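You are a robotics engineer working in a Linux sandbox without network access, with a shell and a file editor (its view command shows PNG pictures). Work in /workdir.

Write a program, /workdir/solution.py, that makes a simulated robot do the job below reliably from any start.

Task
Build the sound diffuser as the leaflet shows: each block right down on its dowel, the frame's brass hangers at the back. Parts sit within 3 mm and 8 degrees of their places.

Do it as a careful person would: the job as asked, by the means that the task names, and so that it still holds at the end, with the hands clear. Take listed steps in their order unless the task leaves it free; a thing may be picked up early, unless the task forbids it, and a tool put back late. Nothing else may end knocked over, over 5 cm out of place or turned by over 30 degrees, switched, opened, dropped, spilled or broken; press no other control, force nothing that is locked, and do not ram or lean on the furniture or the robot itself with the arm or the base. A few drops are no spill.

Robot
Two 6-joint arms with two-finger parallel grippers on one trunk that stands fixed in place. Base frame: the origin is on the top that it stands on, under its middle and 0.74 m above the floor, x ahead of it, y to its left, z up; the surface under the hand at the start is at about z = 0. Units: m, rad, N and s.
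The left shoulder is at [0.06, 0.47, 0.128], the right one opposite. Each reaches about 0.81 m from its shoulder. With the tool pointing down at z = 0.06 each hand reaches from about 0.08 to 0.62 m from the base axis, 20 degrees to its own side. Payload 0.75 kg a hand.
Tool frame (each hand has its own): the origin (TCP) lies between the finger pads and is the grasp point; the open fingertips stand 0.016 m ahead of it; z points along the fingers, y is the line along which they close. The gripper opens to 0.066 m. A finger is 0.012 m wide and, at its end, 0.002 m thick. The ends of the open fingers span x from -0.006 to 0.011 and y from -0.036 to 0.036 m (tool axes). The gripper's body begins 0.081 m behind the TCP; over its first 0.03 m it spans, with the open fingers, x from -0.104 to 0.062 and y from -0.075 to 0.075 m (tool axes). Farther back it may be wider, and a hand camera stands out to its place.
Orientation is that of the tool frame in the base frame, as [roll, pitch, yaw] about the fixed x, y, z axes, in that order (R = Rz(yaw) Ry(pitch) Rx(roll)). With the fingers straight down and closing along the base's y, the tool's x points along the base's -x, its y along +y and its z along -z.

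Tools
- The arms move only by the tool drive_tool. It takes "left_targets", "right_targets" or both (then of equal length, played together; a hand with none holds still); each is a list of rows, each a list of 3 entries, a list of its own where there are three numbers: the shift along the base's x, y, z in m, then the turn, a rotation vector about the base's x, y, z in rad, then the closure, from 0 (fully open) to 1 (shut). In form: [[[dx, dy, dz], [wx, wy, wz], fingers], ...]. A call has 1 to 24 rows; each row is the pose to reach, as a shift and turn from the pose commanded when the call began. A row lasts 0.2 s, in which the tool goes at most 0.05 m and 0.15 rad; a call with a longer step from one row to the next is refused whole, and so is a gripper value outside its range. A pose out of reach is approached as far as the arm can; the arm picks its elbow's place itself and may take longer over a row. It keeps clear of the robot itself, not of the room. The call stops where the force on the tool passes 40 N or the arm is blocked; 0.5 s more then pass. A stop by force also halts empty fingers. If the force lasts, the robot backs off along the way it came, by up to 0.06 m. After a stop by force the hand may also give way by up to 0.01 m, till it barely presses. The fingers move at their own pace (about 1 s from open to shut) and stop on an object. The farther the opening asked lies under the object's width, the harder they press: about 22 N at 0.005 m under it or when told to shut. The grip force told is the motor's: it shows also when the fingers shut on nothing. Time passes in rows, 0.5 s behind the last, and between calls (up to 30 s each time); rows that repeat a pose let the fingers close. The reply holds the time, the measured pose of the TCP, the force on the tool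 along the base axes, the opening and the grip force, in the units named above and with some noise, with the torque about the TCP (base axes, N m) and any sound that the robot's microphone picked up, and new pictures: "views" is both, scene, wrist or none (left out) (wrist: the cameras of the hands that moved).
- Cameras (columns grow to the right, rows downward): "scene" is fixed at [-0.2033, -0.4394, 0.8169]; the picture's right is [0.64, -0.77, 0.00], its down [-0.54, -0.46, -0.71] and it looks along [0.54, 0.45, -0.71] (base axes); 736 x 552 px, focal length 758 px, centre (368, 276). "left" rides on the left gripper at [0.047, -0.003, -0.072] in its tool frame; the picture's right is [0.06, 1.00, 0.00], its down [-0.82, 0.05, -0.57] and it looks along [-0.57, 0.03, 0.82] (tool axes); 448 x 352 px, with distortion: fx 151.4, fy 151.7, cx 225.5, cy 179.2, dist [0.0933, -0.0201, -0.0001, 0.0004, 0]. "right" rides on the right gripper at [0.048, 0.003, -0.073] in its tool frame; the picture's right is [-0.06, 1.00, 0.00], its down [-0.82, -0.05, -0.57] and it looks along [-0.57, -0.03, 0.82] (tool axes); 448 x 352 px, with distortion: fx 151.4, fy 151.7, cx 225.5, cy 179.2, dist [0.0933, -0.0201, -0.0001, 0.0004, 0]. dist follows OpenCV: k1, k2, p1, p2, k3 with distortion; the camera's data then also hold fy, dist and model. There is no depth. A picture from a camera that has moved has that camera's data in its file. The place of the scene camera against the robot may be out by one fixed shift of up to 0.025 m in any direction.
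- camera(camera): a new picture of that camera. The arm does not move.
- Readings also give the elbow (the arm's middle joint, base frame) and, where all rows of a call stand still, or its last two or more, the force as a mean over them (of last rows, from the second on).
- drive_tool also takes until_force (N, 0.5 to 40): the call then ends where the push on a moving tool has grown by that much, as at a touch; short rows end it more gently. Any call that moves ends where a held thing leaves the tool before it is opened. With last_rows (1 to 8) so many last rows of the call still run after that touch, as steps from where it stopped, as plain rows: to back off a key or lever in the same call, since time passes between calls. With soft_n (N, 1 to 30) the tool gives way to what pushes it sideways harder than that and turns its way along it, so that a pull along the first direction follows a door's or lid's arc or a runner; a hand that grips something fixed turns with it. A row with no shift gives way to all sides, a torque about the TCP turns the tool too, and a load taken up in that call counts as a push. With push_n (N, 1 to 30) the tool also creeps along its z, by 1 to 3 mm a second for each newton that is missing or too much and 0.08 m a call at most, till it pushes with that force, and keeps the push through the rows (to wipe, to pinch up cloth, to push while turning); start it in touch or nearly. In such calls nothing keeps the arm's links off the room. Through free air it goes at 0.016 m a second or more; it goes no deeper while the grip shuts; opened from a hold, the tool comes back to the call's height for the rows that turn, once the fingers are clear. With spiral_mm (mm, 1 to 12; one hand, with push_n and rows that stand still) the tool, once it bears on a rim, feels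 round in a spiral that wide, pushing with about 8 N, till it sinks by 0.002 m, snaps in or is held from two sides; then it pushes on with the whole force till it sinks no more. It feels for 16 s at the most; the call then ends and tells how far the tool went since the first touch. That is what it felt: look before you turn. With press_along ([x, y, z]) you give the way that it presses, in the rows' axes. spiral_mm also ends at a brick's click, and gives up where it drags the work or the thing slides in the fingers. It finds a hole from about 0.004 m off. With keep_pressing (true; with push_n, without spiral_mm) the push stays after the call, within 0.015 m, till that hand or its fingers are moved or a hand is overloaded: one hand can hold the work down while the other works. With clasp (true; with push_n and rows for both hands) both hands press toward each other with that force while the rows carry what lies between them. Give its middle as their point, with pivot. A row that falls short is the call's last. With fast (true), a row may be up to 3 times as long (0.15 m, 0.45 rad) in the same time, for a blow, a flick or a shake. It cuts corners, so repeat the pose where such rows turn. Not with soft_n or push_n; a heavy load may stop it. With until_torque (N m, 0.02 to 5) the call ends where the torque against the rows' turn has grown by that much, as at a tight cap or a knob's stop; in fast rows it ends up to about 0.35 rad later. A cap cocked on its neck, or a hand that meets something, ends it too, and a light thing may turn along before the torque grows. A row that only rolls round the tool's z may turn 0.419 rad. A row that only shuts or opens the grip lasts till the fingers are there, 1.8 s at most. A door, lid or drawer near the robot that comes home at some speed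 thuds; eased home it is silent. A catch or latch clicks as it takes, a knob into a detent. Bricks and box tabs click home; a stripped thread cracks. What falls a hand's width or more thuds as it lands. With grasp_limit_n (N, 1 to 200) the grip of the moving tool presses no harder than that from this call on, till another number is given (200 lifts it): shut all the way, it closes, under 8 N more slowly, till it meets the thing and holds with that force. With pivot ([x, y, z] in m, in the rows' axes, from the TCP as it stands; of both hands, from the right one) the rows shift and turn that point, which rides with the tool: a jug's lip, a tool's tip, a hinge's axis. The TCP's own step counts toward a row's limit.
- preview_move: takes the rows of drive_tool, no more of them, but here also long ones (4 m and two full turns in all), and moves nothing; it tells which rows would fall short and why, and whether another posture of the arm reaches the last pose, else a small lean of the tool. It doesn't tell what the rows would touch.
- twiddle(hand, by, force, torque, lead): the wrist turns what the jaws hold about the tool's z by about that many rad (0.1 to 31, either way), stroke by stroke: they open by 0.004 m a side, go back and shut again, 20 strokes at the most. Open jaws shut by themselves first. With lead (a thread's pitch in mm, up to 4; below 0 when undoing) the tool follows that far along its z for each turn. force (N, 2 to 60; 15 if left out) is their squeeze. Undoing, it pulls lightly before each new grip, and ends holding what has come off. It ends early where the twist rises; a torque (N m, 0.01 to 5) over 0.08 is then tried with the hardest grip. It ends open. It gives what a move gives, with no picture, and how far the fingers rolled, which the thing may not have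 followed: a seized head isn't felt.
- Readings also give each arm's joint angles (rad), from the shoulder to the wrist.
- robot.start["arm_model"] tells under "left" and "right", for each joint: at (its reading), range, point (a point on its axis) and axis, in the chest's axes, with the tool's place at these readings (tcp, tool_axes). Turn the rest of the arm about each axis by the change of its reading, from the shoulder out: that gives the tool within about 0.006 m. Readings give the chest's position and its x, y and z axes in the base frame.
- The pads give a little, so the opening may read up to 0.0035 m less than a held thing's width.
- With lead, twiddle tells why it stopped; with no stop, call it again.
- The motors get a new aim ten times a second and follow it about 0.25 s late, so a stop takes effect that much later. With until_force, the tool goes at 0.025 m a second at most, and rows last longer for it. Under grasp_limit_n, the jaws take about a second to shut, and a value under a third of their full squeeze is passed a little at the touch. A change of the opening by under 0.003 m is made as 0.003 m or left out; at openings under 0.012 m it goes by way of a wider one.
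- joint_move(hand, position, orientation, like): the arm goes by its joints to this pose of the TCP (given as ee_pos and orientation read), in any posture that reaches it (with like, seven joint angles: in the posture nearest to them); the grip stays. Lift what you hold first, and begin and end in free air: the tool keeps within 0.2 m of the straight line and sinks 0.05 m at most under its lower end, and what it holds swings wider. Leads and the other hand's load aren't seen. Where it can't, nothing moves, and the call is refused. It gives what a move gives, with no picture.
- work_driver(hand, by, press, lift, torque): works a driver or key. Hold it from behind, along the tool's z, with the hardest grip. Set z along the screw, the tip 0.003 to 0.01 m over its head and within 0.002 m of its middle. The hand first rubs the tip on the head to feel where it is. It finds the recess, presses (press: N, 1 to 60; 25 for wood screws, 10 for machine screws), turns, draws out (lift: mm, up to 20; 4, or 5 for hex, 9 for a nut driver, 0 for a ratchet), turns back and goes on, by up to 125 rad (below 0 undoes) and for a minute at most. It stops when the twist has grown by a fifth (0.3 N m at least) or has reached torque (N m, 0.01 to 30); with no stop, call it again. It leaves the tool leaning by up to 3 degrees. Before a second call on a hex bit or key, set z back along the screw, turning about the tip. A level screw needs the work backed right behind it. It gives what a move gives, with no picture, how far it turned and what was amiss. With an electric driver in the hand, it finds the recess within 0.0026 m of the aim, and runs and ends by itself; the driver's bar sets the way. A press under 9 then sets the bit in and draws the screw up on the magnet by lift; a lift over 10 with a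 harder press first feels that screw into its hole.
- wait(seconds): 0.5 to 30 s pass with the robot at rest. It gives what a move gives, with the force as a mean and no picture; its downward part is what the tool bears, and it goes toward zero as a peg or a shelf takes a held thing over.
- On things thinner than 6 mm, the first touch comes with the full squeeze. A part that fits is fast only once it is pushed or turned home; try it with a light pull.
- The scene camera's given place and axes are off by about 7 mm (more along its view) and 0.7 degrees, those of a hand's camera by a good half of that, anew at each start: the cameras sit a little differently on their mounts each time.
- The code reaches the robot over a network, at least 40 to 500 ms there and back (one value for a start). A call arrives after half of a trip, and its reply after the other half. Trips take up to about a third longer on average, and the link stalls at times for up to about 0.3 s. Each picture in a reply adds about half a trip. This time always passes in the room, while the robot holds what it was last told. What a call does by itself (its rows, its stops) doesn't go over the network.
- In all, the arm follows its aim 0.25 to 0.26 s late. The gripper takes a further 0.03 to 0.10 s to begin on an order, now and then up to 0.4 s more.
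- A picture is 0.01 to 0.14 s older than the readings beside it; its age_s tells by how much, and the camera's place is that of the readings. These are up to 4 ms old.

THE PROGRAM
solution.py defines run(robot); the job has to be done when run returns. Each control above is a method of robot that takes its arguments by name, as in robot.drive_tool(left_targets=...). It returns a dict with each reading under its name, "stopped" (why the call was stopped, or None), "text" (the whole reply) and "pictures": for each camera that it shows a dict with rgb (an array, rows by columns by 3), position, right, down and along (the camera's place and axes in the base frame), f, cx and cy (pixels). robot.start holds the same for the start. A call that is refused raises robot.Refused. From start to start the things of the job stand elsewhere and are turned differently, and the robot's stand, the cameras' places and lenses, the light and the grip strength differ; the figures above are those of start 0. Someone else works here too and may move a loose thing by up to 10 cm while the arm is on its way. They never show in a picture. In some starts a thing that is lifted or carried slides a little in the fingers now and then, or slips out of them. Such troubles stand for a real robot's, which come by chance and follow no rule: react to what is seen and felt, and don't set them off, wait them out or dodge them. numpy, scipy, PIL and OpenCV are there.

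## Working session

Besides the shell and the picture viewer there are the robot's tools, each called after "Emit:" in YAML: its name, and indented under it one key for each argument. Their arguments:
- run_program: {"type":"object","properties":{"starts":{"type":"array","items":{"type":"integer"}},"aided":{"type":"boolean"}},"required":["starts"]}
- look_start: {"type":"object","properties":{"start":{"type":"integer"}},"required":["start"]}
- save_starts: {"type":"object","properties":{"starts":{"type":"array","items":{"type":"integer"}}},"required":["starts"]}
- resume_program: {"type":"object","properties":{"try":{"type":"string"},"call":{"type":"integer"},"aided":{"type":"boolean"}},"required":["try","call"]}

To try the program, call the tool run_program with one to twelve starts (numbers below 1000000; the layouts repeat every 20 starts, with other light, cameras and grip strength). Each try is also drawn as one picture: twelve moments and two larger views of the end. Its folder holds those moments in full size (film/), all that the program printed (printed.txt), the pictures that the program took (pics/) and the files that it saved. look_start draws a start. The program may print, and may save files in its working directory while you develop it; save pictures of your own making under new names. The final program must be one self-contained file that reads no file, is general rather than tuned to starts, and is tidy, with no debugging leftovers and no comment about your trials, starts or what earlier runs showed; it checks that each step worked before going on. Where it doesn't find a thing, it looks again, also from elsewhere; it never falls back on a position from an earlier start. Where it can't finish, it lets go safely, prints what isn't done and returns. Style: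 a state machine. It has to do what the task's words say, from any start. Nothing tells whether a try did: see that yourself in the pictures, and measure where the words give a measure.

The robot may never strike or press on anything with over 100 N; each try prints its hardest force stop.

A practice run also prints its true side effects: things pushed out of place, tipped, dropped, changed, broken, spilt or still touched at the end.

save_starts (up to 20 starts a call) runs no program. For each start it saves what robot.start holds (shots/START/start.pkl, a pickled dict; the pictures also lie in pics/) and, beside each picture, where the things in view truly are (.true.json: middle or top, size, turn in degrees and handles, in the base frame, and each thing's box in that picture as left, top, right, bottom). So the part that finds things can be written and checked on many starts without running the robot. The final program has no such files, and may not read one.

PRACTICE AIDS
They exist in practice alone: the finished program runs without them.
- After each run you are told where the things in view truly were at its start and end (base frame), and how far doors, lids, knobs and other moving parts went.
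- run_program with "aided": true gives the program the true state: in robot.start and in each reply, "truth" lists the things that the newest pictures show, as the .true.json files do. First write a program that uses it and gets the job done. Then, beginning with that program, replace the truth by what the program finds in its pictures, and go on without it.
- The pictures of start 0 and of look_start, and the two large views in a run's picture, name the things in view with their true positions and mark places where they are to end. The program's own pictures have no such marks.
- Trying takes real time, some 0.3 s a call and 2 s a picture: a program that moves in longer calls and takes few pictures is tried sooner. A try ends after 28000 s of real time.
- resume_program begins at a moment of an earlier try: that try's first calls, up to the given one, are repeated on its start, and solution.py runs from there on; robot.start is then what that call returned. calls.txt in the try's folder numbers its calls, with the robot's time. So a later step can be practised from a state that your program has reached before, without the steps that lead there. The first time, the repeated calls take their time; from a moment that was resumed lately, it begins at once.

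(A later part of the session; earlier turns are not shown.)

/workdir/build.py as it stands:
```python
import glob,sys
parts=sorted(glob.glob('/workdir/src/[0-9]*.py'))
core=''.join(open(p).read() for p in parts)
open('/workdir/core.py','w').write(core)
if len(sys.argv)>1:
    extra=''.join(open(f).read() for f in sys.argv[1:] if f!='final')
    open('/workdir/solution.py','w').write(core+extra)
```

View /workdir/v/m.png

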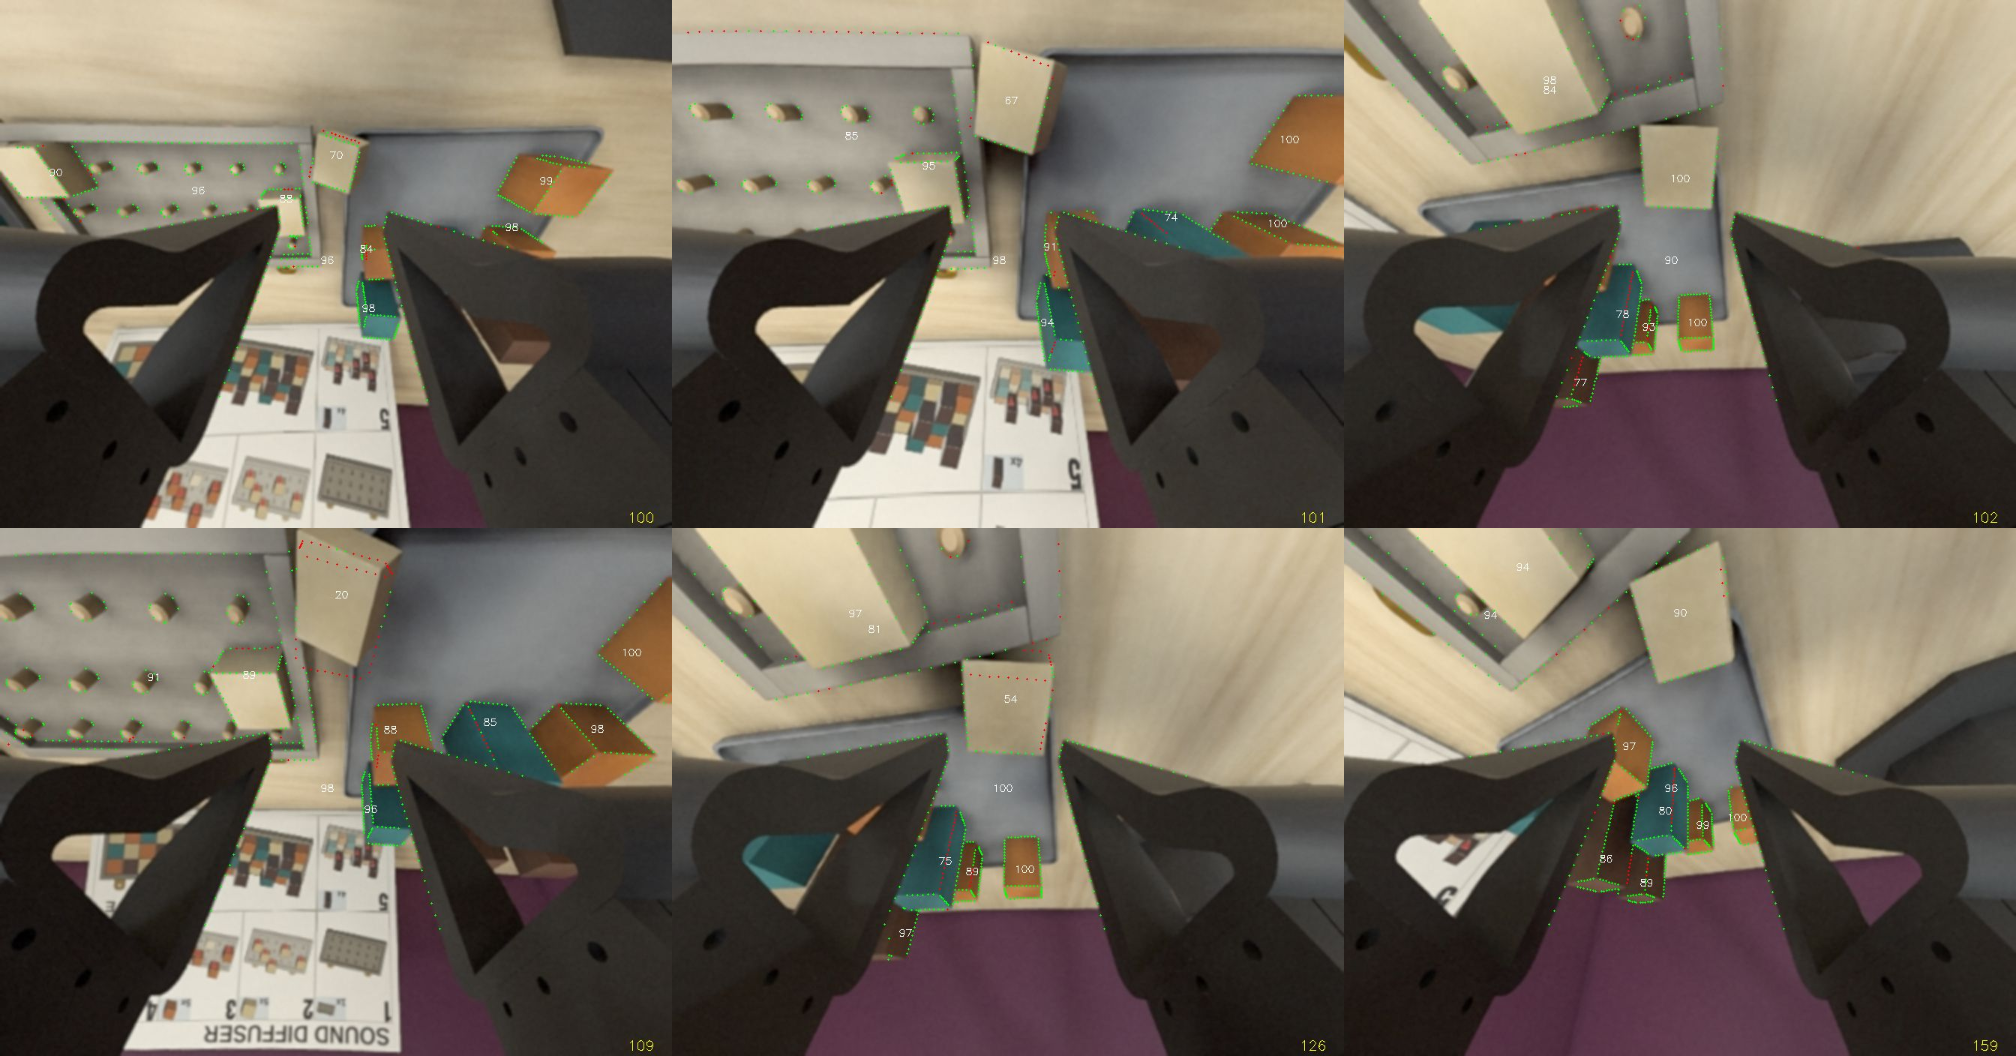

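```bash
cd /workdir && pkill -f mc.py; cp -r src src_v8 && python3 build.py dev.py cfg0.py
```

```text
(no output)
```

Emit:
run_program:
  starts: [81002,81104,81207,81310,81411,81515,81617,81719,81816,81910,82008,82106]
  aided: true

```text
start 81002: the program ran to its end; ended at 784 s after 327 calls; force stops 0; side effects: none; picture: runs/045_start81002/film.png
truly, at the start (base frame, m): diffuser frame middle [0.307, 0.109, 0.016], turned -83.0 degrees; extra long block middle [0.399, 0.457, 0.057], turned -90.0 degrees; extra long block middle [0.41, -0.082, 0.057], turned -84.0 degrees; extra long block middle [0.397, 0.388, 0.057], turned -88.0 degrees; long block middle [0.401, -0.164, 0.044], turned -93.0 degrees; long block middle [0.394, 0.316, 0.044], turned -96.0 degrees; extra long block middle [0.412, -0.246, 0.057], turned -23.0 degrees; medium block middle [0.328, 0.457, 0.032], turned -94.0 degrees; long block middle [0.327, -0.097, 0.044], turned -90.0 degrees; long block middle [0.326, 0.386, 0.044], turned -97.0 degrees; medium block middle [0.328, -0.169, 0.032], turned -93.0 degrees; medium block middle [0.325, 0.317, 0.032], turned -87.0 degrees; medium block middle [0.332, -0.237, 0.032], turned -85.0 degrees; medium block middle [0.255, 0.457, 0.032], turned -95.0 degrees; short block middle [0.257, -0.1, 0.019], turned -89.0 degrees; short block middle [0.255, 0.389, 0.019], turned -87.0 degrees
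truly, at the end (base frame, m): diffuser frame middle [0.307, 0.109, 0.016], turned -83.0 degrees; extra long block middle [0.249, 0.16, 0.068], turned -82.0 degrees; extra long block middle [0.341, 0.054, 0.068], turned -83.0 degrees; extra long block middle [0.321, 0.209, 0.068], turned -83.0 degrees; long block middle [0.258, 0.083, 0.055], turned 8.0 degrees; long block middle [0.331, 0.131, 0.055], turned -83.0 degrees; extra long block middle [0.292, 0.126, 0.068], turned 7.0 degrees; medium block middle [0.297, 0.087, 0.043], turned -173.0 degrees; long block middle [0.307, 0.01, 0.055], turned -173.0 degrees; long block middle [0.287, 0.166, 0.055], turned -83.0 degrees; medium block middle [0.346, 0.014, 0.043], turned -83.0 degrees; medium block middle [0.326, 0.17, 0.043], turned -173.0 degrees; medium block middle [0.263, 0.043, 0.043], turned 8.0 degrees; medium block middle [0.244, 0.199, 0.043], turned -83.0 degrees; short block middle [0.268, 0.005, 0.03], turned 8.0 degrees; short block middle [0.283, 0.204, 0.03], turned -172.0 degrees
Setback: the block is not where it seemed to be
The diffuser is built.
seated 18 calls 327

start 81104: the program ran to its end; ended at 702 s after 318 calls; force stops 0; side effects: none; picture: runs/045_start81104/film.png
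truly, at the start (base frame, m): diffuser frame middle [0.316, 0.09, 0.016], turned -89.0 degrees; extra long block middle [0.386, 0.456, 0.057], turned -84.0 degrees; extra long block middle [0.399, -0.101, 0.057], turned -95.0 degrees; extra long block middle [0.391, 0.387, 0.057], turned -82.0 degrees; long block middle [0.402, -0.17, 0.044], turned -95.0 degrees; long block middle [0.396, 0.316, 0.044], turned -90.0 degrees; extra long block middle [0.401, -0.238, 0.057], turned -92.0 degrees; medium block middle [0.316, 0.449, 0.032], turned -88.0 degrees; long block middle [0.331, -0.1, 0.044], turned -93.0 degrees; long block middle [0.32, 0.378, 0.044], turned -91.0 degrees; medium block middle [0.329, -0.172, 0.032], turned -95.0 degrees; medium block middle [0.327, 0.309, 0.032], turned -81.0 degrees; medium block middle [0.33, -0.24, 0.032], turned -87.0 degrees; medium block middle [0.243, 0.441, 0.032], turned -89.0 degrees; short block middle [0.261, -0.1, 0.019], turned -91.0 degrees; short block middle [0.25, 0.373, 0.019], turned -81.0 degrees
truly, at the end (base frame, m): diffuser frame middle [0.316, 0.089, 0.016], turned -89.0 degrees; extra long block middle [0.341, 0.188, 0.068], turned -179.0 degrees; extra long block middle [0.343, 0.031, 0.068], turned -90.0 degrees; extra long block middle [0.263, 0.147, 0.068], turned -90.0 degrees; long block middle [0.264, 0.069, 0.055], turned -90.0 degrees; long block middle [0.342, 0.109, 0.055], turned -89.0 degrees; extra long block middle [0.303, 0.109, 0.068], turned 1.0 degrees; medium block middle [0.341, 0.149, 0.043], turned -179.0 degrees; long block middle [0.304, -0.008, 0.055], turned -89.0 degrees; long block middle [0.302, 0.148, 0.055], turned -89.0 degrees; medium block middle [0.343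, -0.009, 0.043], turned 0.0 degrees; medium block middle [0.303, 0.069, 0.043], turned -179.0 degrees; medium block middle [0.265, 0.03, 0.043], turned 1.0 degrees; medium block middle [0.263, 0.187, 0.043], turned -90.0 degrees; short block middle [0.343, 0.07, 0.03], turned 1.0 degrees; short block middle [0.302, 0.187, 0.03], turned -179.0 degrees
Setback: the right arm was stopped: stopped in row 4 (right hand): the held thing left the tool; the commanded pose is now the measured one
The diffuser is built.
seated 18 calls 318

start 81207: the program ran to its end; ended at 670 s after 325 calls; force stops 0; side effects: none; picture: runs/045_start81207/film.png
truly, at the start (base frame, m): diffuser frame middle [0.328, 0.106, 0.016], turned -87.0 degrees; extra long block middle [0.392, 0.451, 0.057], turned -87.0 degrees; extra long block middle [0.399, -0.1, 0.057], turned -95.0 degrees; extra long block middle [0.394, 0.382, 0.057], turned -85.0 degrees; long block middle [0.402, -0.17, 0.044], turned -95.0 degrees; long block middle [0.395, 0.31, 0.044], turned -93.0 degrees; extra long block middle [0.389, -0.25, 0.057], turned -112.0 degrees; medium block middle [0.336, 0.448, 0.032], turned 92.0 degrees; long block middle [0.331, -0.099, 0.044], turned -93.0 degrees; long block middle [0.323, 0.376, 0.044], turned -94.0 degrees; medium block middle [0.329, -0.172, 0.032], turned -95.0 degrees; medium block middle [0.327, 0.307, 0.032], turned -84.0 degrees; medium block middle [0.325, -0.252, 0.032], turned 176.0 degrees; medium block middle [0.249, 0.443, 0.032], turned -92.0 degrees; short block middle [0.261, -0.1, 0.019], turned -91.0 degrees; short block middle [0.252, 0.375, 0.019], turned -84.0 degrees
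truly, at the end (base frame, m): diffuser frame middle [0.328, 0.106, 0.016], turned -87.0 degrees; extra long block middle [0.349, 0.206, 0.068], turned -86.0 degrees; extra long block middle [0.314, 0.125, 0.068], turned -87.0 degrees; extra long block middle [0.273, 0.162, 0.068], turned -87.0 degrees; long block middle [0.278, 0.084, 0.055], turned -87.0 degrees; long block middle [0.354, 0.127, 0.055], turned -86.0 degrees; extra long block middle [0.358, 0.049, 0.068], turned -87.0 degrees; medium block middle [0.317, 0.086, 0.043], turned 4.0 degrees; long block middle [0.321, 0.008, 0.055], turned -86.0 degrees; long block middle [0.312, 0.165, 0.055], turned -87.0 degrees; medium block middle [0.28, 0.044, 0.043], turned 4.0 degrees; medium block middle [0.351, 0.167, 0.043], turned -177.0 degrees; medium block middle [0.36, 0.01, 0.043], turned -86.0 degrees; medium block middle [0.271, 0.201, 0.043], turned -87.0 degrees; short block middle [0.319, 0.047, 0.03], turned 3.0 degrees; short block middle [0.31, 0.203, 0.03], turned -176.0 degrees
The diffuser is built.
seated 18 calls 325

start 81310: the program ran to its end; ended at 807 s after 362 calls; force stops 0; side effects: none; picture: runs/045_start81310/film.png
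truly, at the start (base frame, m): diffuser frame middle [0.288, 0.112, 0.016], turned 97.0 degrees; extra long block middle [0.391, 0.461, 0.057], turned -86.0 degrees; extra long block middle [0.392, -0.095, 0.057], turned -94.0 degrees; extra long block middle [0.394, 0.392, 0.057], turned -84.0 degrees; long block middle [0.396, -0.165, 0.044], turned -94.0 degrees; long block middle [0.397, 0.321, 0.044], turned -91.0 degrees; extra long block middle [0.397, -0.233, 0.057], turned -90.0 degrees; medium block middle [0.32, 0.456, 0.032], turned -90.0 degrees; long block middle [0.323, -0.096, 0.044], turned -91.0 degrees; long block middle [0.323, 0.385, 0.044], turned -92.0 degrees; medium block middle [0.323, -0.168, 0.032], turned -94.0 degrees; medium block middle [0.329, 0.316, 0.032], turned -83.0 degrees; medium block middle [0.326, -0.237, 0.032], turned -86.0 degrees; medium block middle [0.248, 0.45, 0.032], turned -91.0 degrees; short block middle [0.254, -0.098, 0.019], turned -90.0 degrees; short block middle [0.252, 0.382, 0.019], turned -83.0 degrees
truly, at the end (base frame, m): diffuser frame middle [0.314, 0.116, 0.016], turned -91.0 degrees; extra long block middle [0.341, 0.213, 0.068], turned -91.0 degrees; extra long block middle [0.339, 0.056, 0.068], turned -91.0 degrees; extra long block middle [0.262, 0.175, 0.068], turned -92.0 degrees; long block middle [0.262, 0.097, 0.055], turned -91.0 degrees; long block middle [0.34, 0.135, 0.055], turned -91.0 degrees; extra long block middle [0.301, 0.135, 0.068], turned -1.0 degrees; medium block middle [0.341, 0.174, 0.043], turned -91.0 degrees; long block middle [0.3, 0.018, 0.055], turned -90.0 degrees; long block middle [0.301, 0.175, 0.055], turned -91.0 degrees; medium block middle [0.339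, 0.017, 0.043], turned 0.0 degrees; medium block middle [0.301, 0.096, 0.043], turned 180.0 degrees; medium block middle [0.261, 0.057, 0.043], turned -1.0 degrees; medium block middle [0.263, 0.214, 0.043], turned -91.0 degrees; short block middle [0.26, 0.018, 0.03], turned -1.0 degrees; short block middle [0.302, 0.214, 0.03], turned 180.0 degrees
The diffuser is built.
seated 18 calls 362

start 81411: the program ran to its end; ended at 692 s after 313 calls; force stops 0; side effects: none; picture: runs/045_start81411/film.png
truly, at the start (base frame, m): diffuser frame middle [0.31, 0.113, 0.016], turned -96.0 degrees; extra long block middle [0.402, 0.461, 0.057], turned -89.0 degrees; extra long block middle [0.395, -0.097, 0.057], turned -94.0 degrees; extra long block middle [0.401, 0.392, 0.057], turned -87.0 degrees; long block middle [0.398, -0.167, 0.044], turned -94.0 degrees; long block middle [0.399, 0.32, 0.044], turned -95.0 degrees; extra long block middle [0.399, -0.235, 0.057], turned -90.0 degrees; medium block middle [0.331, 0.459, 0.032], turned -93.0 degrees; long block middle [0.326, -0.098, 0.044], turned -91.0 degrees; long block middle [0.33, 0.389, 0.044], turned -96.0 degrees; medium block middle [0.325, -0.17, 0.032], turned -94.0 degrees; medium block middle [0.331, 0.319, 0.032], turned -86.0 degrees; medium block middle [0.328, -0.239, 0.032], turned -86.0 degrees; medium block middle [0.258, 0.458, 0.032], turned -94.0 degrees; short block middle [0.262, -0.089, 0.019], turned 39.0 degrees; short block middle [0.259, 0.39, 0.019], turned -86.0 degrees
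truly, at the end (base frame, m): diffuser frame middle [0.31, 0.113, 0.016], turned -96.0 degrees; extra long block middle [0.264, 0.177, 0.068], turned -95.0 degrees; extra long block middle [0.33, 0.052, 0.068], turned -96.0 degrees; extra long block middle [0.346, 0.207, 0.068], turned -96.0 degrees; long block middle [0.256, 0.099, 0.055], turned -96.0 degrees; long block middle [0.339, 0.129, 0.055], turned -96.0 degrees; extra long block middle [0.299, 0.133, 0.068], turned -6.0 degrees; medium block middle [0.296, 0.094, 0.043], turned 174.0 degrees; long block middle [0.288, 0.017, 0.055], turned -96.0 degrees; long block middle [0.303, 0.173, 0.055], turned -96.0 degrees; medium block middle [0.327, 0.012, 0.043], turned -6.0 degrees; medium block middle [0.342, 0.169, 0.043], turned -96.0 degrees; medium block middle [0.252, 0.06, 0.043], turned -6.0 degrees; medium block middle [0.268, 0.216, 0.043], turned -96.0 degrees; short block middle [0.335, 0.091, 0.03], turned 84.0 degrees; short block middle [0.307, 0.211, 0.03], turned 174.0 degrees
The diffuser is built.
seated 18 calls 313

start 81515: the program ran to its end; ended at 748 s after 317 calls; force stops 0; side effects: none; picture: runs/045_start81515/film.png
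truly, at the start (base frame, m): diffuser frame middle [0.319, 0.103, 0.016], turned -93.0 degrees; extra long block middle [0.402, 0.461, 0.057], turned -89.0 degrees; extra long block middle [0.399, -0.101, 0.057], turned -95.0 degrees; extra long block middle [0.401, 0.392, 0.057], turned -87.0 degrees; long block middle [0.402, -0.17, 0.044], turned -95.0 degrees; long block middle [0.399, 0.32, 0.044], turned -95.0 degrees; extra long block middle [0.401, -0.238, 0.057], turned -92.0 degrees; medium block middle [0.331, 0.459, 0.032], turned -93.0 degrees; long block middle [0.331, -0.1, 0.044], turned -93.0 degrees; long block middle [0.33, 0.389, 0.044], turned -96.0 degrees; medium block middle [0.337, -0.161, 0.032], turned -129.0 degrees; medium block middle [0.33, 0.306, 0.032], turned 113.0 degrees; medium block middle [0.338, -0.227, 0.032], turned 29.0 degrees; medium block middle [0.258, 0.458, 0.032], turned -94.0 degrees; short block middle [0.261, -0.1, 0.019], turned -91.0 degrees; short block middle [0.259, 0.39, 0.019], turned -86.0 degrees
truly, at the end (base frame, m): diffuser frame middle [0.319, 0.104, 0.016], turned -93.0 degrees; extra long block middle [0.27, 0.165, 0.068], turned -94.0 degrees; extra long block middle [0.342, 0.044, 0.068], turned -93.0 degrees; extra long block middle [0.35, 0.2, 0.068], turned -93.0 degrees; long block middle [0.265, 0.086, 0.055], turned -93.0 degrees; long block middle [0.346, 0.121, 0.055], turned -93.0 degrees; extra long block middle [0.307, 0.124, 0.068], turned -3.0 degrees; medium block middle [0.305, 0.084, 0.043], turned 176.0 degrees; long block middle [0.301, 0.006, 0.055], turned -93.0 degrees; long block middle [0.309, 0.163, 0.055], turned -93.0 degrees; medium block middle [0.34, 0.004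, 0.043], turned 177.0 degrees; medium block middle [0.348, 0.161, 0.043], turned 87.0 degrees; medium block middle [0.264, 0.047, 0.043], turned 87.0 degrees; medium block middle [0.272, 0.204, 0.043], turned -93.0 degrees; short block middle [0.303, 0.045, 0.03], turned -3.0 degrees; short block middle [0.311, 0.202, 0.03], turned 177.0 degrees
The diffuser is built.
seated 18 calls 317

start 81617: the program ran to its end; ended at 680 s after 312 calls; force stops 0; side effects: none; picture: runs/045_start81617/film.png
truly, at the start (base frame, m): diffuser frame middle [0.323, 0.112, 0.016], turned -86.0 degrees; extra long block middle [0.39, 0.456, 0.057], turned -86.0 degrees; extra long block middle [0.399, -0.1, 0.057], turned -95.0 degrees; extra long block middle [0.393, 0.387, 0.057], turned -85.0 degrees; long block middle [0.402, -0.17, 0.044], turned -95.0 degrees; long block middle [0.394, 0.315, 0.044], turned -92.0 degrees; extra long block middle [0.401, -0.238, 0.057], turned -92.0 degrees; medium block middle [0.32, 0.451, 0.032], turned -90.0 degrees; long block middle [0.331, -0.099, 0.044], turned -93.0 degrees; long block middle [0.322, 0.38, 0.044], turned -93.0 degrees; medium block middle [0.329, -0.172, 0.032], turned -95.0 degrees; medium block middle [0.337, 0.301, 0.032], turned 63.0 degrees; medium block middle [0.33, -0.24, 0.032], turned -87.0 degrees; medium block middle [0.247, 0.447, 0.032], turned -92.0 degrees; short block middle [0.261, -0.1, 0.019], turned -91.0 degrees; short block middle [0.261, -0.17, 0.019], turned -96.0 degrees
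truly, at the end (base frame, m): diffuser frame middle [0.323, 0.112, 0.016], turned -86.0 degrees; extra long block middle [0.342, 0.211, 0.068], turned -86.0 degrees; extra long block middle [0.353, 0.055, 0.068], turned -86.0 degrees; extra long block middle [0.267, 0.167, 0.068], turned -86.0 degrees; long block middle [0.272, 0.089, 0.055], turned -86.0 degrees; long block middle [0.348, 0.133, 0.055], turned -86.0 degrees; extra long block middle [0.308, 0.13, 0.068], turned 4.0 degrees; medium block middle [0.345, 0.173, 0.043], turned -176.0 degrees; long block middle [0.316, 0.014, 0.055], turned -86.0 degrees; long block middle [0.306, 0.17, 0.055], turned -86.0 degrees; medium block middle [0.355, 0.016, 0.043], turned 4.0 degrees; medium block middle [0.311, 0.091, 0.043], turned 94.0 degrees; medium block middle [0.274, 0.05, 0.043], turned 4.0 degrees; medium block middle [0.264, 0.206, 0.043], turned -86.0 degrees; short block middle [0.269, 0.128, 0.03], turned 4.0 degrees; short block middle [0.303, 0.209, 0.03], turned -176.0 degrees
Setback: the block is not where it seemed to be
The diffuser is built.
seated 18 calls 312

start 81719: the program ran to its end; ended at 782 s after 323 calls; force stops 0; side effects: none; picture: runs/045_start81719/film.png
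truly, at the start (base frame, m): diffuser frame middle [0.302, 0.108, 0.016], turned -90.0 degrees; extra long block middle [0.394, 0.464, 0.057], turned -88.0 degrees; extra long block middle [0.4, -0.104, 0.057], turned -96.0 degrees; extra long block middle [0.395, 0.395, 0.057], turned -86.0 degrees; long block middle [0.401, -0.174, 0.044], turned -96.0 degrees; long block middle [0.395, 0.324, 0.044], turned -93.0 degrees; extra long block middle [0.399, -0.242, 0.057], turned -93.0 degrees; medium block middle [0.323, 0.461, 0.032], turned -92.0 degrees; long block middle [0.331, -0.102, 0.044], turned -94.0 degrees; long block middle [0.324, 0.39, 0.044], turned -94.0 degrees; medium block middle [0.328, -0.174, 0.032], turned -96.0 degrees; medium block middle [0.327, 0.321, 0.032], turned -85.0 degrees; medium block middle [0.328, -0.243, 0.032], turned -88.0 degrees; medium block middle [0.251, 0.458, 0.032], turned -93.0 degrees; short block middle [0.261, -0.101, 0.019], turned -92.0 degrees; short block middle [0.253, 0.39, 0.019], turned -85.0 degrees
truly, at the end (base frame, m): diffuser frame middle [0.302, 0.108, 0.016], turned -90.0 degrees; extra long block middle [0.328, 0.206, 0.068], turned -89.0 degrees; extra long block middle [0.289, 0.127, 0.068], turned -90.0 degrees; extra long block middle [0.25, 0.166, 0.068], turned -90.0 degrees; long block middle [0.25, 0.088, 0.055], turned -90.0 degrees; long block middle [0.329, 0.128, 0.055], turned -89.0 degrees; extra long block middle [0.329, 0.05, 0.068], turned 0.0 degrees; medium block middle [0.328, 0.167, 0.043], turned -179.0 degrees; long block middle [0.29, 0.01, 0.055], turned -90.0 degrees; long block middle [0.289, 0.167, 0.055], turned -89.0 degrees; medium block middle [0.251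, 0.049, 0.043], turned 0.0 degrees; medium block middle [0.289, 0.088, 0.043], turned -180.0 degrees; medium block middle [0.329, 0.01, 0.043], turned 1.0 degrees; medium block middle [0.249, 0.206, 0.043], turned -90.0 degrees; short block middle [0.329, 0.089, 0.03], turned 0.0 degrees; short block middle [0.289, 0.206, 0.03], turned -179.0 degrees
The diffuser is built.
seated 18 calls 323

start 81816: the program ran to its end; ended at 697 s after 303 calls; force stops 0; side effects: none; picture: runs/045_start81816/film.png
truly, at the start (base frame, m): diffuser frame middle [0.261, 0.051, 0.016], turned -85.0 degrees; extra long block middle [0.334, 0.396, 0.057], turned -88.0 degrees; extra long block middle [0.349, -0.151, 0.057], turned -95.0 degrees; extra long block middle [0.335, 0.327, 0.057], turned -86.0 degrees; long block middle [0.352, -0.22, 0.044], turned -95.0 degrees; long block middle [0.335, 0.256, 0.044], turned -94.0 degrees; extra long block middle [0.34, -0.283, 0.057], turned -52.0 degrees; medium block middle [0.264, 0.393, 0.032], turned -92.0 degrees; long block middle [0.273, -0.139, 0.044], turned 14.0 degrees; long block middle [0.264, 0.322, 0.044], turned -95.0 degrees; medium block middle [0.279, -0.222, 0.032], turned -95.0 degrees; medium block middle [0.257, 0.241, 0.032], turned -129.0 degrees; medium block middle [0.28, -0.29, 0.032], turned -87.0 degrees; medium block middle [0.191, 0.39, 0.032], turned -93.0 degrees; short block middle [0.211, -0.15, 0.019], turned -91.0 degrees; short block middle [0.193, 0.322, 0.019], turned -85.0 degrees
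truly, at the end (base frame, m): diffuser frame middle [0.261, 0.051, 0.016], turned -85.0 degrees; extra long block middle [0.279, 0.151, 0.068], turned -175.0 degrees; extra long block middle [0.247, 0.07, 0.068], turned -84.0 degrees; extra long block middle [0.204, 0.105, 0.068], turned -85.0 degrees; long block middle [0.211, 0.027, 0.055], turned -84.0 degrees; long block middle [0.286, 0.073, 0.055], turned -85.0 degrees; extra long block middle [0.293, -0.004, 0.068], turned 5.0 degrees; medium block middle [0.251, 0.031, 0.043], turned -175.0 degrees; long block middle [0.258, -0.047, 0.055], turned 6.0 degrees; long block middle [0.243, 0.109, 0.055], turned -84.0 degrees; medium block middle [0.297, -0.044, 0.043], turned 5.0 degrees; medium block middle [0.282, 0.113, 0.043], turned 96.0 degrees; medium block middle [0.215, -0.012, 0.043], turned 6.0 degrees; medium block middle [0.201, 0.144, 0.043], turned -85.0 degrees; short block middle [0.29, 0.035, 0.03], turned 5.0 degrees; short block middle [0.24, 0.148, 0.03], turned -175.0 degrees
The diffuser is built.
seated 18 calls 303

start 81910: the program ran to its end; ended at 884 s after 341 calls; force stops 0; side effects: none; picture: runs/045_start81910/film.png
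truly, at the start (base frame, m): diffuser frame middle [0.288, 0.112, 0.016], turned 97.0 degrees; extra long block middle [0.391, 0.461, 0.057], turned -86.0 degrees; extra long block middle [0.392, -0.095, 0.057], turned -94.0 degrees; extra long block middle [0.394, 0.392, 0.057], turned -84.0 degrees; long block middle [0.396, -0.165, 0.044], turned -94.0 degrees; long block middle [0.397, 0.321, 0.044], turned -91.0 degrees; extra long block middle [0.397, -0.233, 0.057], turned -90.0 degrees; medium block middle [0.32, 0.456, 0.032], turned -90.0 degrees; long block middle [0.323, -0.096, 0.044], turned -91.0 degrees; long block middle [0.323, 0.385, 0.044], turned -92.0 degrees; medium block middle [0.323, -0.168, 0.032], turned -94.0 degrees; medium block middle [0.329, 0.316, 0.032], turned -83.0 degrees; medium block middle [0.326, -0.237, 0.032], turned -86.0 degrees; medium block middle [0.248, 0.45, 0.032], turned -91.0 degrees; short block middle [0.254, -0.098, 0.019], turned -90.0 degrees; short block middle [0.252, 0.382, 0.019], turned -83.0 degrees
truly, at the end (base frame, m): diffuser frame middle [0.312, 0.118, 0.016], turned -90.0 degrees; extra long block middle [0.339, 0.215, 0.068], turned -90.0 degrees; extra long block middle [0.338, 0.059, 0.068], turned -90.0 degrees; extra long block middle [0.26, 0.176, 0.068], turned -91.0 degrees; long block middle [0.26, 0.099, 0.055], turned -90.0 degrees; long block middle [0.338, 0.137, 0.055], turned -90.0 degrees; extra long block middle [0.299, 0.137, 0.068], turned 0.0 degrees; medium block middle [0.338, 0.177, 0.043], turned -90.0 degrees; long block middle [0.299, 0.02, 0.055], turned -90.0 degrees; long block middle [0.299, 0.177, 0.055], turned -90.0 degrees; medium block middle [0.338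, 0.019, 0.043], turned 0.0 degrees; medium block middle [0.299, 0.098, 0.043], turned -180.0 degrees; medium block middle [0.26, 0.059, 0.043], turned 0.0 degrees; medium block middle [0.26, 0.216, 0.043], turned -90.0 degrees; short block middle [0.26, 0.02, 0.03], turned 0.0 degrees; short block middle [0.299, 0.216, 0.03], turned -180.0 degrees
The diffuser is built.
seated 18 calls 341

start 82008: the program ran to its end; ended at 680 s after 325 calls; force stops 0; side effects: none; picture: runs/045_start82008/film.png
truly, at the start (base frame, m): diffuser frame middle [0.309, 0.109, 0.016], turned -85.0 degrees; extra long block middle [0.391, 0.454, 0.057], turned -87.0 degrees; extra long block middle [0.379, -0.106, 0.057], turned -13.0 degrees; extra long block middle [0.393, 0.385, 0.057], turned -85.0 degrees; long block middle [0.391, -0.185, 0.044], turned -97.0 degrees; long block middle [0.395, 0.314, 0.044], turned -92.0 degrees; extra long block middle [0.389, -0.254, 0.057], turned -93.0 degrees; medium block middle [0.321, 0.45, 0.032], turned -91.0 degrees; long block middle [0.322, -0.113, 0.044], turned -94.0 degrees; long block middle [0.322, 0.379, 0.044], turned -93.0 degrees; medium block middle [0.318, -0.185, 0.032], turned -97.0 degrees; medium block middle [0.326, 0.31, 0.032], turned -84.0 degrees; medium block middle [0.318, -0.254, 0.032], turned -89.0 degrees; medium block middle [0.248, 0.446, 0.032], turned -92.0 degrees; short block middle [0.253, -0.111, 0.019], turned -93.0 degrees; short block middle [0.251, 0.378, 0.019], turned -84.0 degrees
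truly, at the end (base frame, m): diffuser frame middle [0.309, 0.109, 0.016], turned -85.0 degrees; extra long block middle [0.327, 0.209, 0.068], turned -175.0 degrees; extra long block middle [0.34, 0.053, 0.068], turned 5.0 degrees; extra long block middle [0.252, 0.163, 0.068], turned -86.0 degrees; long block middle [0.259, 0.086, 0.055], turned -85.0 degrees; long block middle [0.334, 0.131, 0.055], turned -85.0 degrees; extra long block middle [0.295, 0.128, 0.068], turned 5.0 degrees; medium block middle [0.33, 0.171, 0.043], turned -175.0 degrees; long block middle [0.305, 0.011, 0.055], turned -85.0 degrees; long block middle [0.291, 0.167, 0.055], turned -85.0 degrees; medium block middle [0.262, 0.046, 0.043], turned 6.0 degrees; medium block middle [0.298, 0.089, 0.043], turned -175.0 degrees; medium block middle [0.343, 0.014, 0.043], turned 5.0 degrees; medium block middle [0.249, 0.203, 0.043], turned -85.0 degrees; short block middle [0.337, 0.093, 0.03], turned 5.0 degrees; short block middle [0.287, 0.206, 0.03], turned -175.0 degrees
The diffuser is built.
seated 18 calls 325

start 82106: the program ran to its end; ended at 60 s after 51 calls; force stops 0; side effects: none; picture: runs/045_start82106/film.png
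truly, at the start (base frame, m): diffuser frame middle [0.201, 0.014, 0.016], turned -84.0 degrees; extra long block middle [0.294, 0.369, 0.057], turned 80.0 degrees; extra long block middle [0.312, -0.198, 0.057], turned 57.0 degrees; extra long block middle [0.301, 0.283, 0.057], turned -89.0 degrees; long block middle [0.302, -0.27, 0.044], turned -95.0 degrees; long block middle [0.297, 0.212, 0.044], turned -97.0 degrees; extra long block middle [0.301, -0.338, 0.057], turned -92.0 degrees; medium block middle [0.234, 0.353, 0.032], turned -95.0 degrees; long block middle [0.231, -0.2, 0.044], turned -93.0 degrees; long block middle [0.23, 0.283, 0.044], turned -98.0 degrees; medium block middle [0.229, -0.272, 0.032], turned -95.0 degrees; medium block middle [0.229, 0.213, 0.032], turned -88.0 degrees; medium block middle [0.23, -0.34, 0.032], turned -87.0 degrees; medium block middle [0.161, 0.355, 0.032], turned -96.0 degrees; short block middle [0.161, -0.2, 0.019], turned -91.0 degrees; short block middle [0.159, 0.286, 0.019], turned -88.0 degrees
truly, at the end (base frame, m): diffuser frame middle [0.201, 0.014, 0.016], turned -84.0 degrees; extra long block middle [0.294, 0.369, 0.057], turned 80.0 degrees; extra long block middle [0.312, -0.198, 0.057], turned 57.0 degrees; extra long block middle [0.301, 0.283, 0.057], turned -89.0 degrees; long block middle [0.302, -0.27, 0.044], turned -95.0 degrees; long block middle [0.297, 0.212, 0.044], turned -97.0 degrees; extra long block middle [0.301, -0.338, 0.057], turned -92.0 degrees; medium block middle [0.234, 0.353, 0.032], turned -95.0 degrees; long block middle [0.231, -0.2, 0.044], turned -93.0 degrees; long block middle [0.23, 0.283, 0.044], turned -98.0 degrees; medium block middle [0.229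, -0.272, 0.032], turned -95.0 degrees; medium block middle [0.229, 0.213, 0.032], turned -88.0 degrees; medium block middle [0.23, -0.34, 0.032], turned -87.0 degrees; medium block middle [0.161, 0.355, 0.032], turned -96.0 degrees; short block middle [0.161, -0.2, 0.019], turned -91.0 degrees; short block middle [0.159, 0.286, 0.019], turned -88.0 degrees
Setback: the left arm has not arrived
Setback: the left arm has not arrived
Setback: the left arm has not arrived
Setback: the left arm was stopped: out of reach
Setback: the left arm was stopped: out of reach
Setback: the left arm was stopped: out of reach
Setback: the left arm was stopped: out of reach
Setback: the left arm was stopped: out of reach
Setback: the left arm was stopped: out of reach
Setback: the left arm was stopped: out of reach
Setback: the left arm was stopped: out of reach
Setback: the left arm was stopped: out of reach
Setback: the left arm was stopped: out of reach
Setback: the left arm was stopped: out of reach
Setback: the left arm was stopped: out of reach
Setback: the left arm was stopped: out of reach
Setback: the left arm was stopped: out of reach
Setback: the left arm was stopped: out of reach
Setback: the left arm was stopped: out of reach
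Setback: the left arm was stopped: out of reach
Setback: the left arm was stopped: out of reach
Setback: the left arm was stopped: out of reach
Setback: the left arm was stopped: out of reach
Setback: the left arm was stopped: out of reach
Setback: the left arm was stopped: out of reach
Setback: the left arm was stopped: out of reach
Not done: the frame does not lie with its hangers at the back.
Not done: 5 of the short blocks.
Not done: 5 of the medium blocks.
Not done: 4 of the long blocks.
Not done: 4 of the extra long blocks.
The diffuser has not passed the last look.
seated 0 calls 51
```

```bash
cd /workdir && ls runs/045_start82106 && head -80 runs/045_start82106/log.txt && head -30 runs/045_start82106/calls.txt
```

```text
calls.pkl
calls.txt
ck_001_recover.pkl
ck_003_recover.pkl
ck_005_recover.pkl
ck_007_recover.pkl
ck_009_recover.pkl
ck_011_recover.pkl
ck_013_recover.pkl
ck_015_recover.pkl
ck_017_recover.pkl
ck_019_recover.pkl
ck_021_recover.pkl
ck_023_recover.pkl
ck_025_recover.pkl
ck_027_recover.pkl
ck_029_recover.pkl
ck_031_recover.pkl
ck_033_recover.pkl
ck_035_recover.pkl
ck_037_recover.pkl
ck_039_recover.pkl
ck_041_recover.pkl
ck_043_recover.pkl
ck_045_recover.pkl
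ck_047_recover.pkl
ck_049_recover.pkl
film
film.png
log.txt
pics
printed.txt
solution.py
== survey call 0 t 0 real 0 cpu 0
   1 t2 l at [314  28 257] err [24.2 -62.3 6.7|-0.9 -0.4 -0.2] F [-0.1  0.4 -3.2] op 66.1
   SETBACK survey the left arm has not arrived
== recover call 1 t 2 real 6 cpu 1
== survey call 2 t 4 real 8 cpu 1
   3 t6 l at [326  45 287] err [36.4 -44.9 36.5|-4.1 -1.8 -0.2] F [-0.1  2.3 -4.2] op 66.1
   SETBACK survey the left arm has not arrived
== recover call 3 t 6 real 12 cpu 1
== survey call 4 t 7 real 15 cpu 1
   5 t9 l at [324  52 308] err [33.6 -38.0 57.8|-6.0 -3.4 0.2] F [-0.7  2.5 -4.8] op 66.1
   SETBACK survey the left arm has not arrived
== recover call 5 t 9 real 19 cpu 1
   STOPPED 6 stopped in row 3 (left hand): the arm was blocked; the commanded pose is now the measured one
== survey call 6 t 11 real 21 cpu 1
   STOPPED 7 out of reach
   7 t12 l at [326  48 301] err [35.7 -41.7 50.6|-5.1 -2.7 0.2] F [-0.6  1.3 -3.1] op 66.1
   SETBACK survey the left arm was stopped: out of reach
== recover call 7 t 12 real 25 cpu 1
== survey call 8 t 13 real 27 cpu 1
   STOPPED 9 out of reach
   9 t14 l at [326  48 301] err [35.6 -41.5 50.9|-5.1 -2.7 0.2] F [-1.5  0.3 -2. ] op 66.1
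   SETBACK survey the left arm was stopped: out of reach
== recover call 9 t 14 real 29 cpu 1
== survey call 10 t 15 real 30 cpu 1
   STOPPED 11 out of reach
   11 t16 l at [326  48 301] err [35.8 -41.6 51.4|-5.2 -2.8 0.2] F [-0.5 -0.4 -3.1] op 66.1
   SETBACK survey the left arm was stopped: out of reach
== recover call 11 t 16 real 32 cpu 1
== survey call 12 t 17 real 34 cpu 1
   STOPPED 13 out of reach
   13 t18 l at [326  48 302] err [35.7 -41.8 51.9|-5.3 -2.9 0.2] F [-0.3 -0.3 -2.9] op 66.1
   SETBACK survey the left arm was stopped: out of reach
== recover call 13 t 18 real 35 cpu 1
== survey call 14 t 20 real 36 cpu 1
   STOPPED 15 out of reach
   15 t20 l at [326  48 302] err [35.7 -41.7 52.4|-5.4 -2.9 0.2] F [-0.1  0.5 -2.3] op 66.1
   SETBACK survey the left arm was stopped: out of reach
== recover call 15 t 20 real 38 cpu 1
== survey call 16 t 22 real 39 cpu 1
   STOPPED 17 out of reach
   17 t23 l at [326  48 303] err [35.9 -41.8 52.7|-5.5 -3.0 0.2] F [-0.1 -0.9 -1.5] op 66.1
   SETBACK survey the left arm was stopped: out of reach
== recover call 17 t 23 real 43 cpu 2
== survey call 18 t 24 real 44 cpu 2
   STOPPED 19 out of reach
   19 t25 l at [326  48 303] err [35.6 -41.6 53.3|-5.5 -3.0 0.2] F [ 0.3  0.5 -2.3] op 66.1
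   SETBACK survey the left arm was stopped: out of reach
== recover call 19 t 25 real 46 cpu 2
== survey call 20 t 26 real 47 cpu 2
   STOPPED 21 out of reach
   21 t27 l at [325  49 304] err [35.4 -41.4 53.6|-5.5 -3.0 0.2] F [ 0.5 -0.3 -1.6] op 66.1
   SETBACK survey the left arm was stopped: out of reach
== recover call 21 t 27 real 49 cpu 2
== survey call 22 t 28 real 51 cpu 2
   STOPPED 23 out of reach
   23 t29 l at [326  49 304] err [35.6 -41.5 54.0|-5.6 -3.1 0.1] F [ 0.3 -0.3 -1.8] op 66.1
   SETBACK survey the left arm was stopped: out of reach
== recover call 23 t 29 real 53 cpu 2
== survey call 24 t 30 real 54 cpu 2
   STOPPED 25 out of reach
   25 t31 l at [325  49 304] err [35.4 -41.4 54.2|-5.6 -3.1 0.1] F [ 0.4  0.4 -1.5] op 66.1
   SETBACK survey the left arm was stopped: out of reach
== recover call 25 t 31 real 56 cpu 2
== survey call 26 t 32 real 57 cpu 2
   STOPPED 27 out of reach
   27 t34 l at [325  49 305] err [35.3 -41.3 54.8|-5.7 -3.1 0.2] F [-1.1 -0.6 -0.6] op 66.1
   SETBACK survey the left arm was stopped: out of reach
== recover call 27 t 34 real 61 cpu 2
== survey call 28 t 35 real 62 cpu 2
   STOPPED 29 out of reach
   29 t36 l at [325  49 305] err [35.2 -41.2 55.1|-5.7 -3.1 0.2] F [ 0.7  0.9 -1.9] op 66.1
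   SETBACK survey the left arm was stopped: out of reach
== recover call 29 t 36 real 63 cpu 2
== survey call 30 t 37 real 64 cpu 2
   STOPPED 31 out of reach
   31 t38 l at [325  49 305] err [35.4 -41.1 55.3|-5.7 -3.2 0.2] F [-0.7 -0.4 -1.6] op 66.1
   SETBACK survey the left arm was stopped: out of reach
== recover call 31 t 38 real 66 cpu 2
== survey call 32 t 39 real 69 cpu 2
   STOPPED 33 out of reach
1 1.9 s drive_tool
2 3.7 s drive_tool
3 5.5 s drive_tool
4 6.8 s drive_tool
5 8.6 s drive_tool
6 10.6 s drive_tool
7 11.7 s drive_tool
8 13.0 s drive_tool
9 14.0 s drive_tool
10 15.2 s drive_tool
11 16.2 s drive_tool
12 17.3 s drive_tool
13 18.3 s drive_tool
14 19.5 s drive_tool
15 20.5 s drive_tool
16 21.7 s drive_tool
17 22.7 s drive_tool
18 23.8 s drive_tool
19 24.9 s drive_tool
20 26.0 s drive_tool
21 27.0 s drive_tool
22 28.2 s drive_tool
23 29.2 s drive_tool
24 30.4 s drive_tool
25 31.4 s drive_tool
26 32.5 s drive_tool
27 33.5 s drive_tool
28 34.7 s drive_tool
29 35.7 s drive_tool
30 36.9 s drive_tool
```

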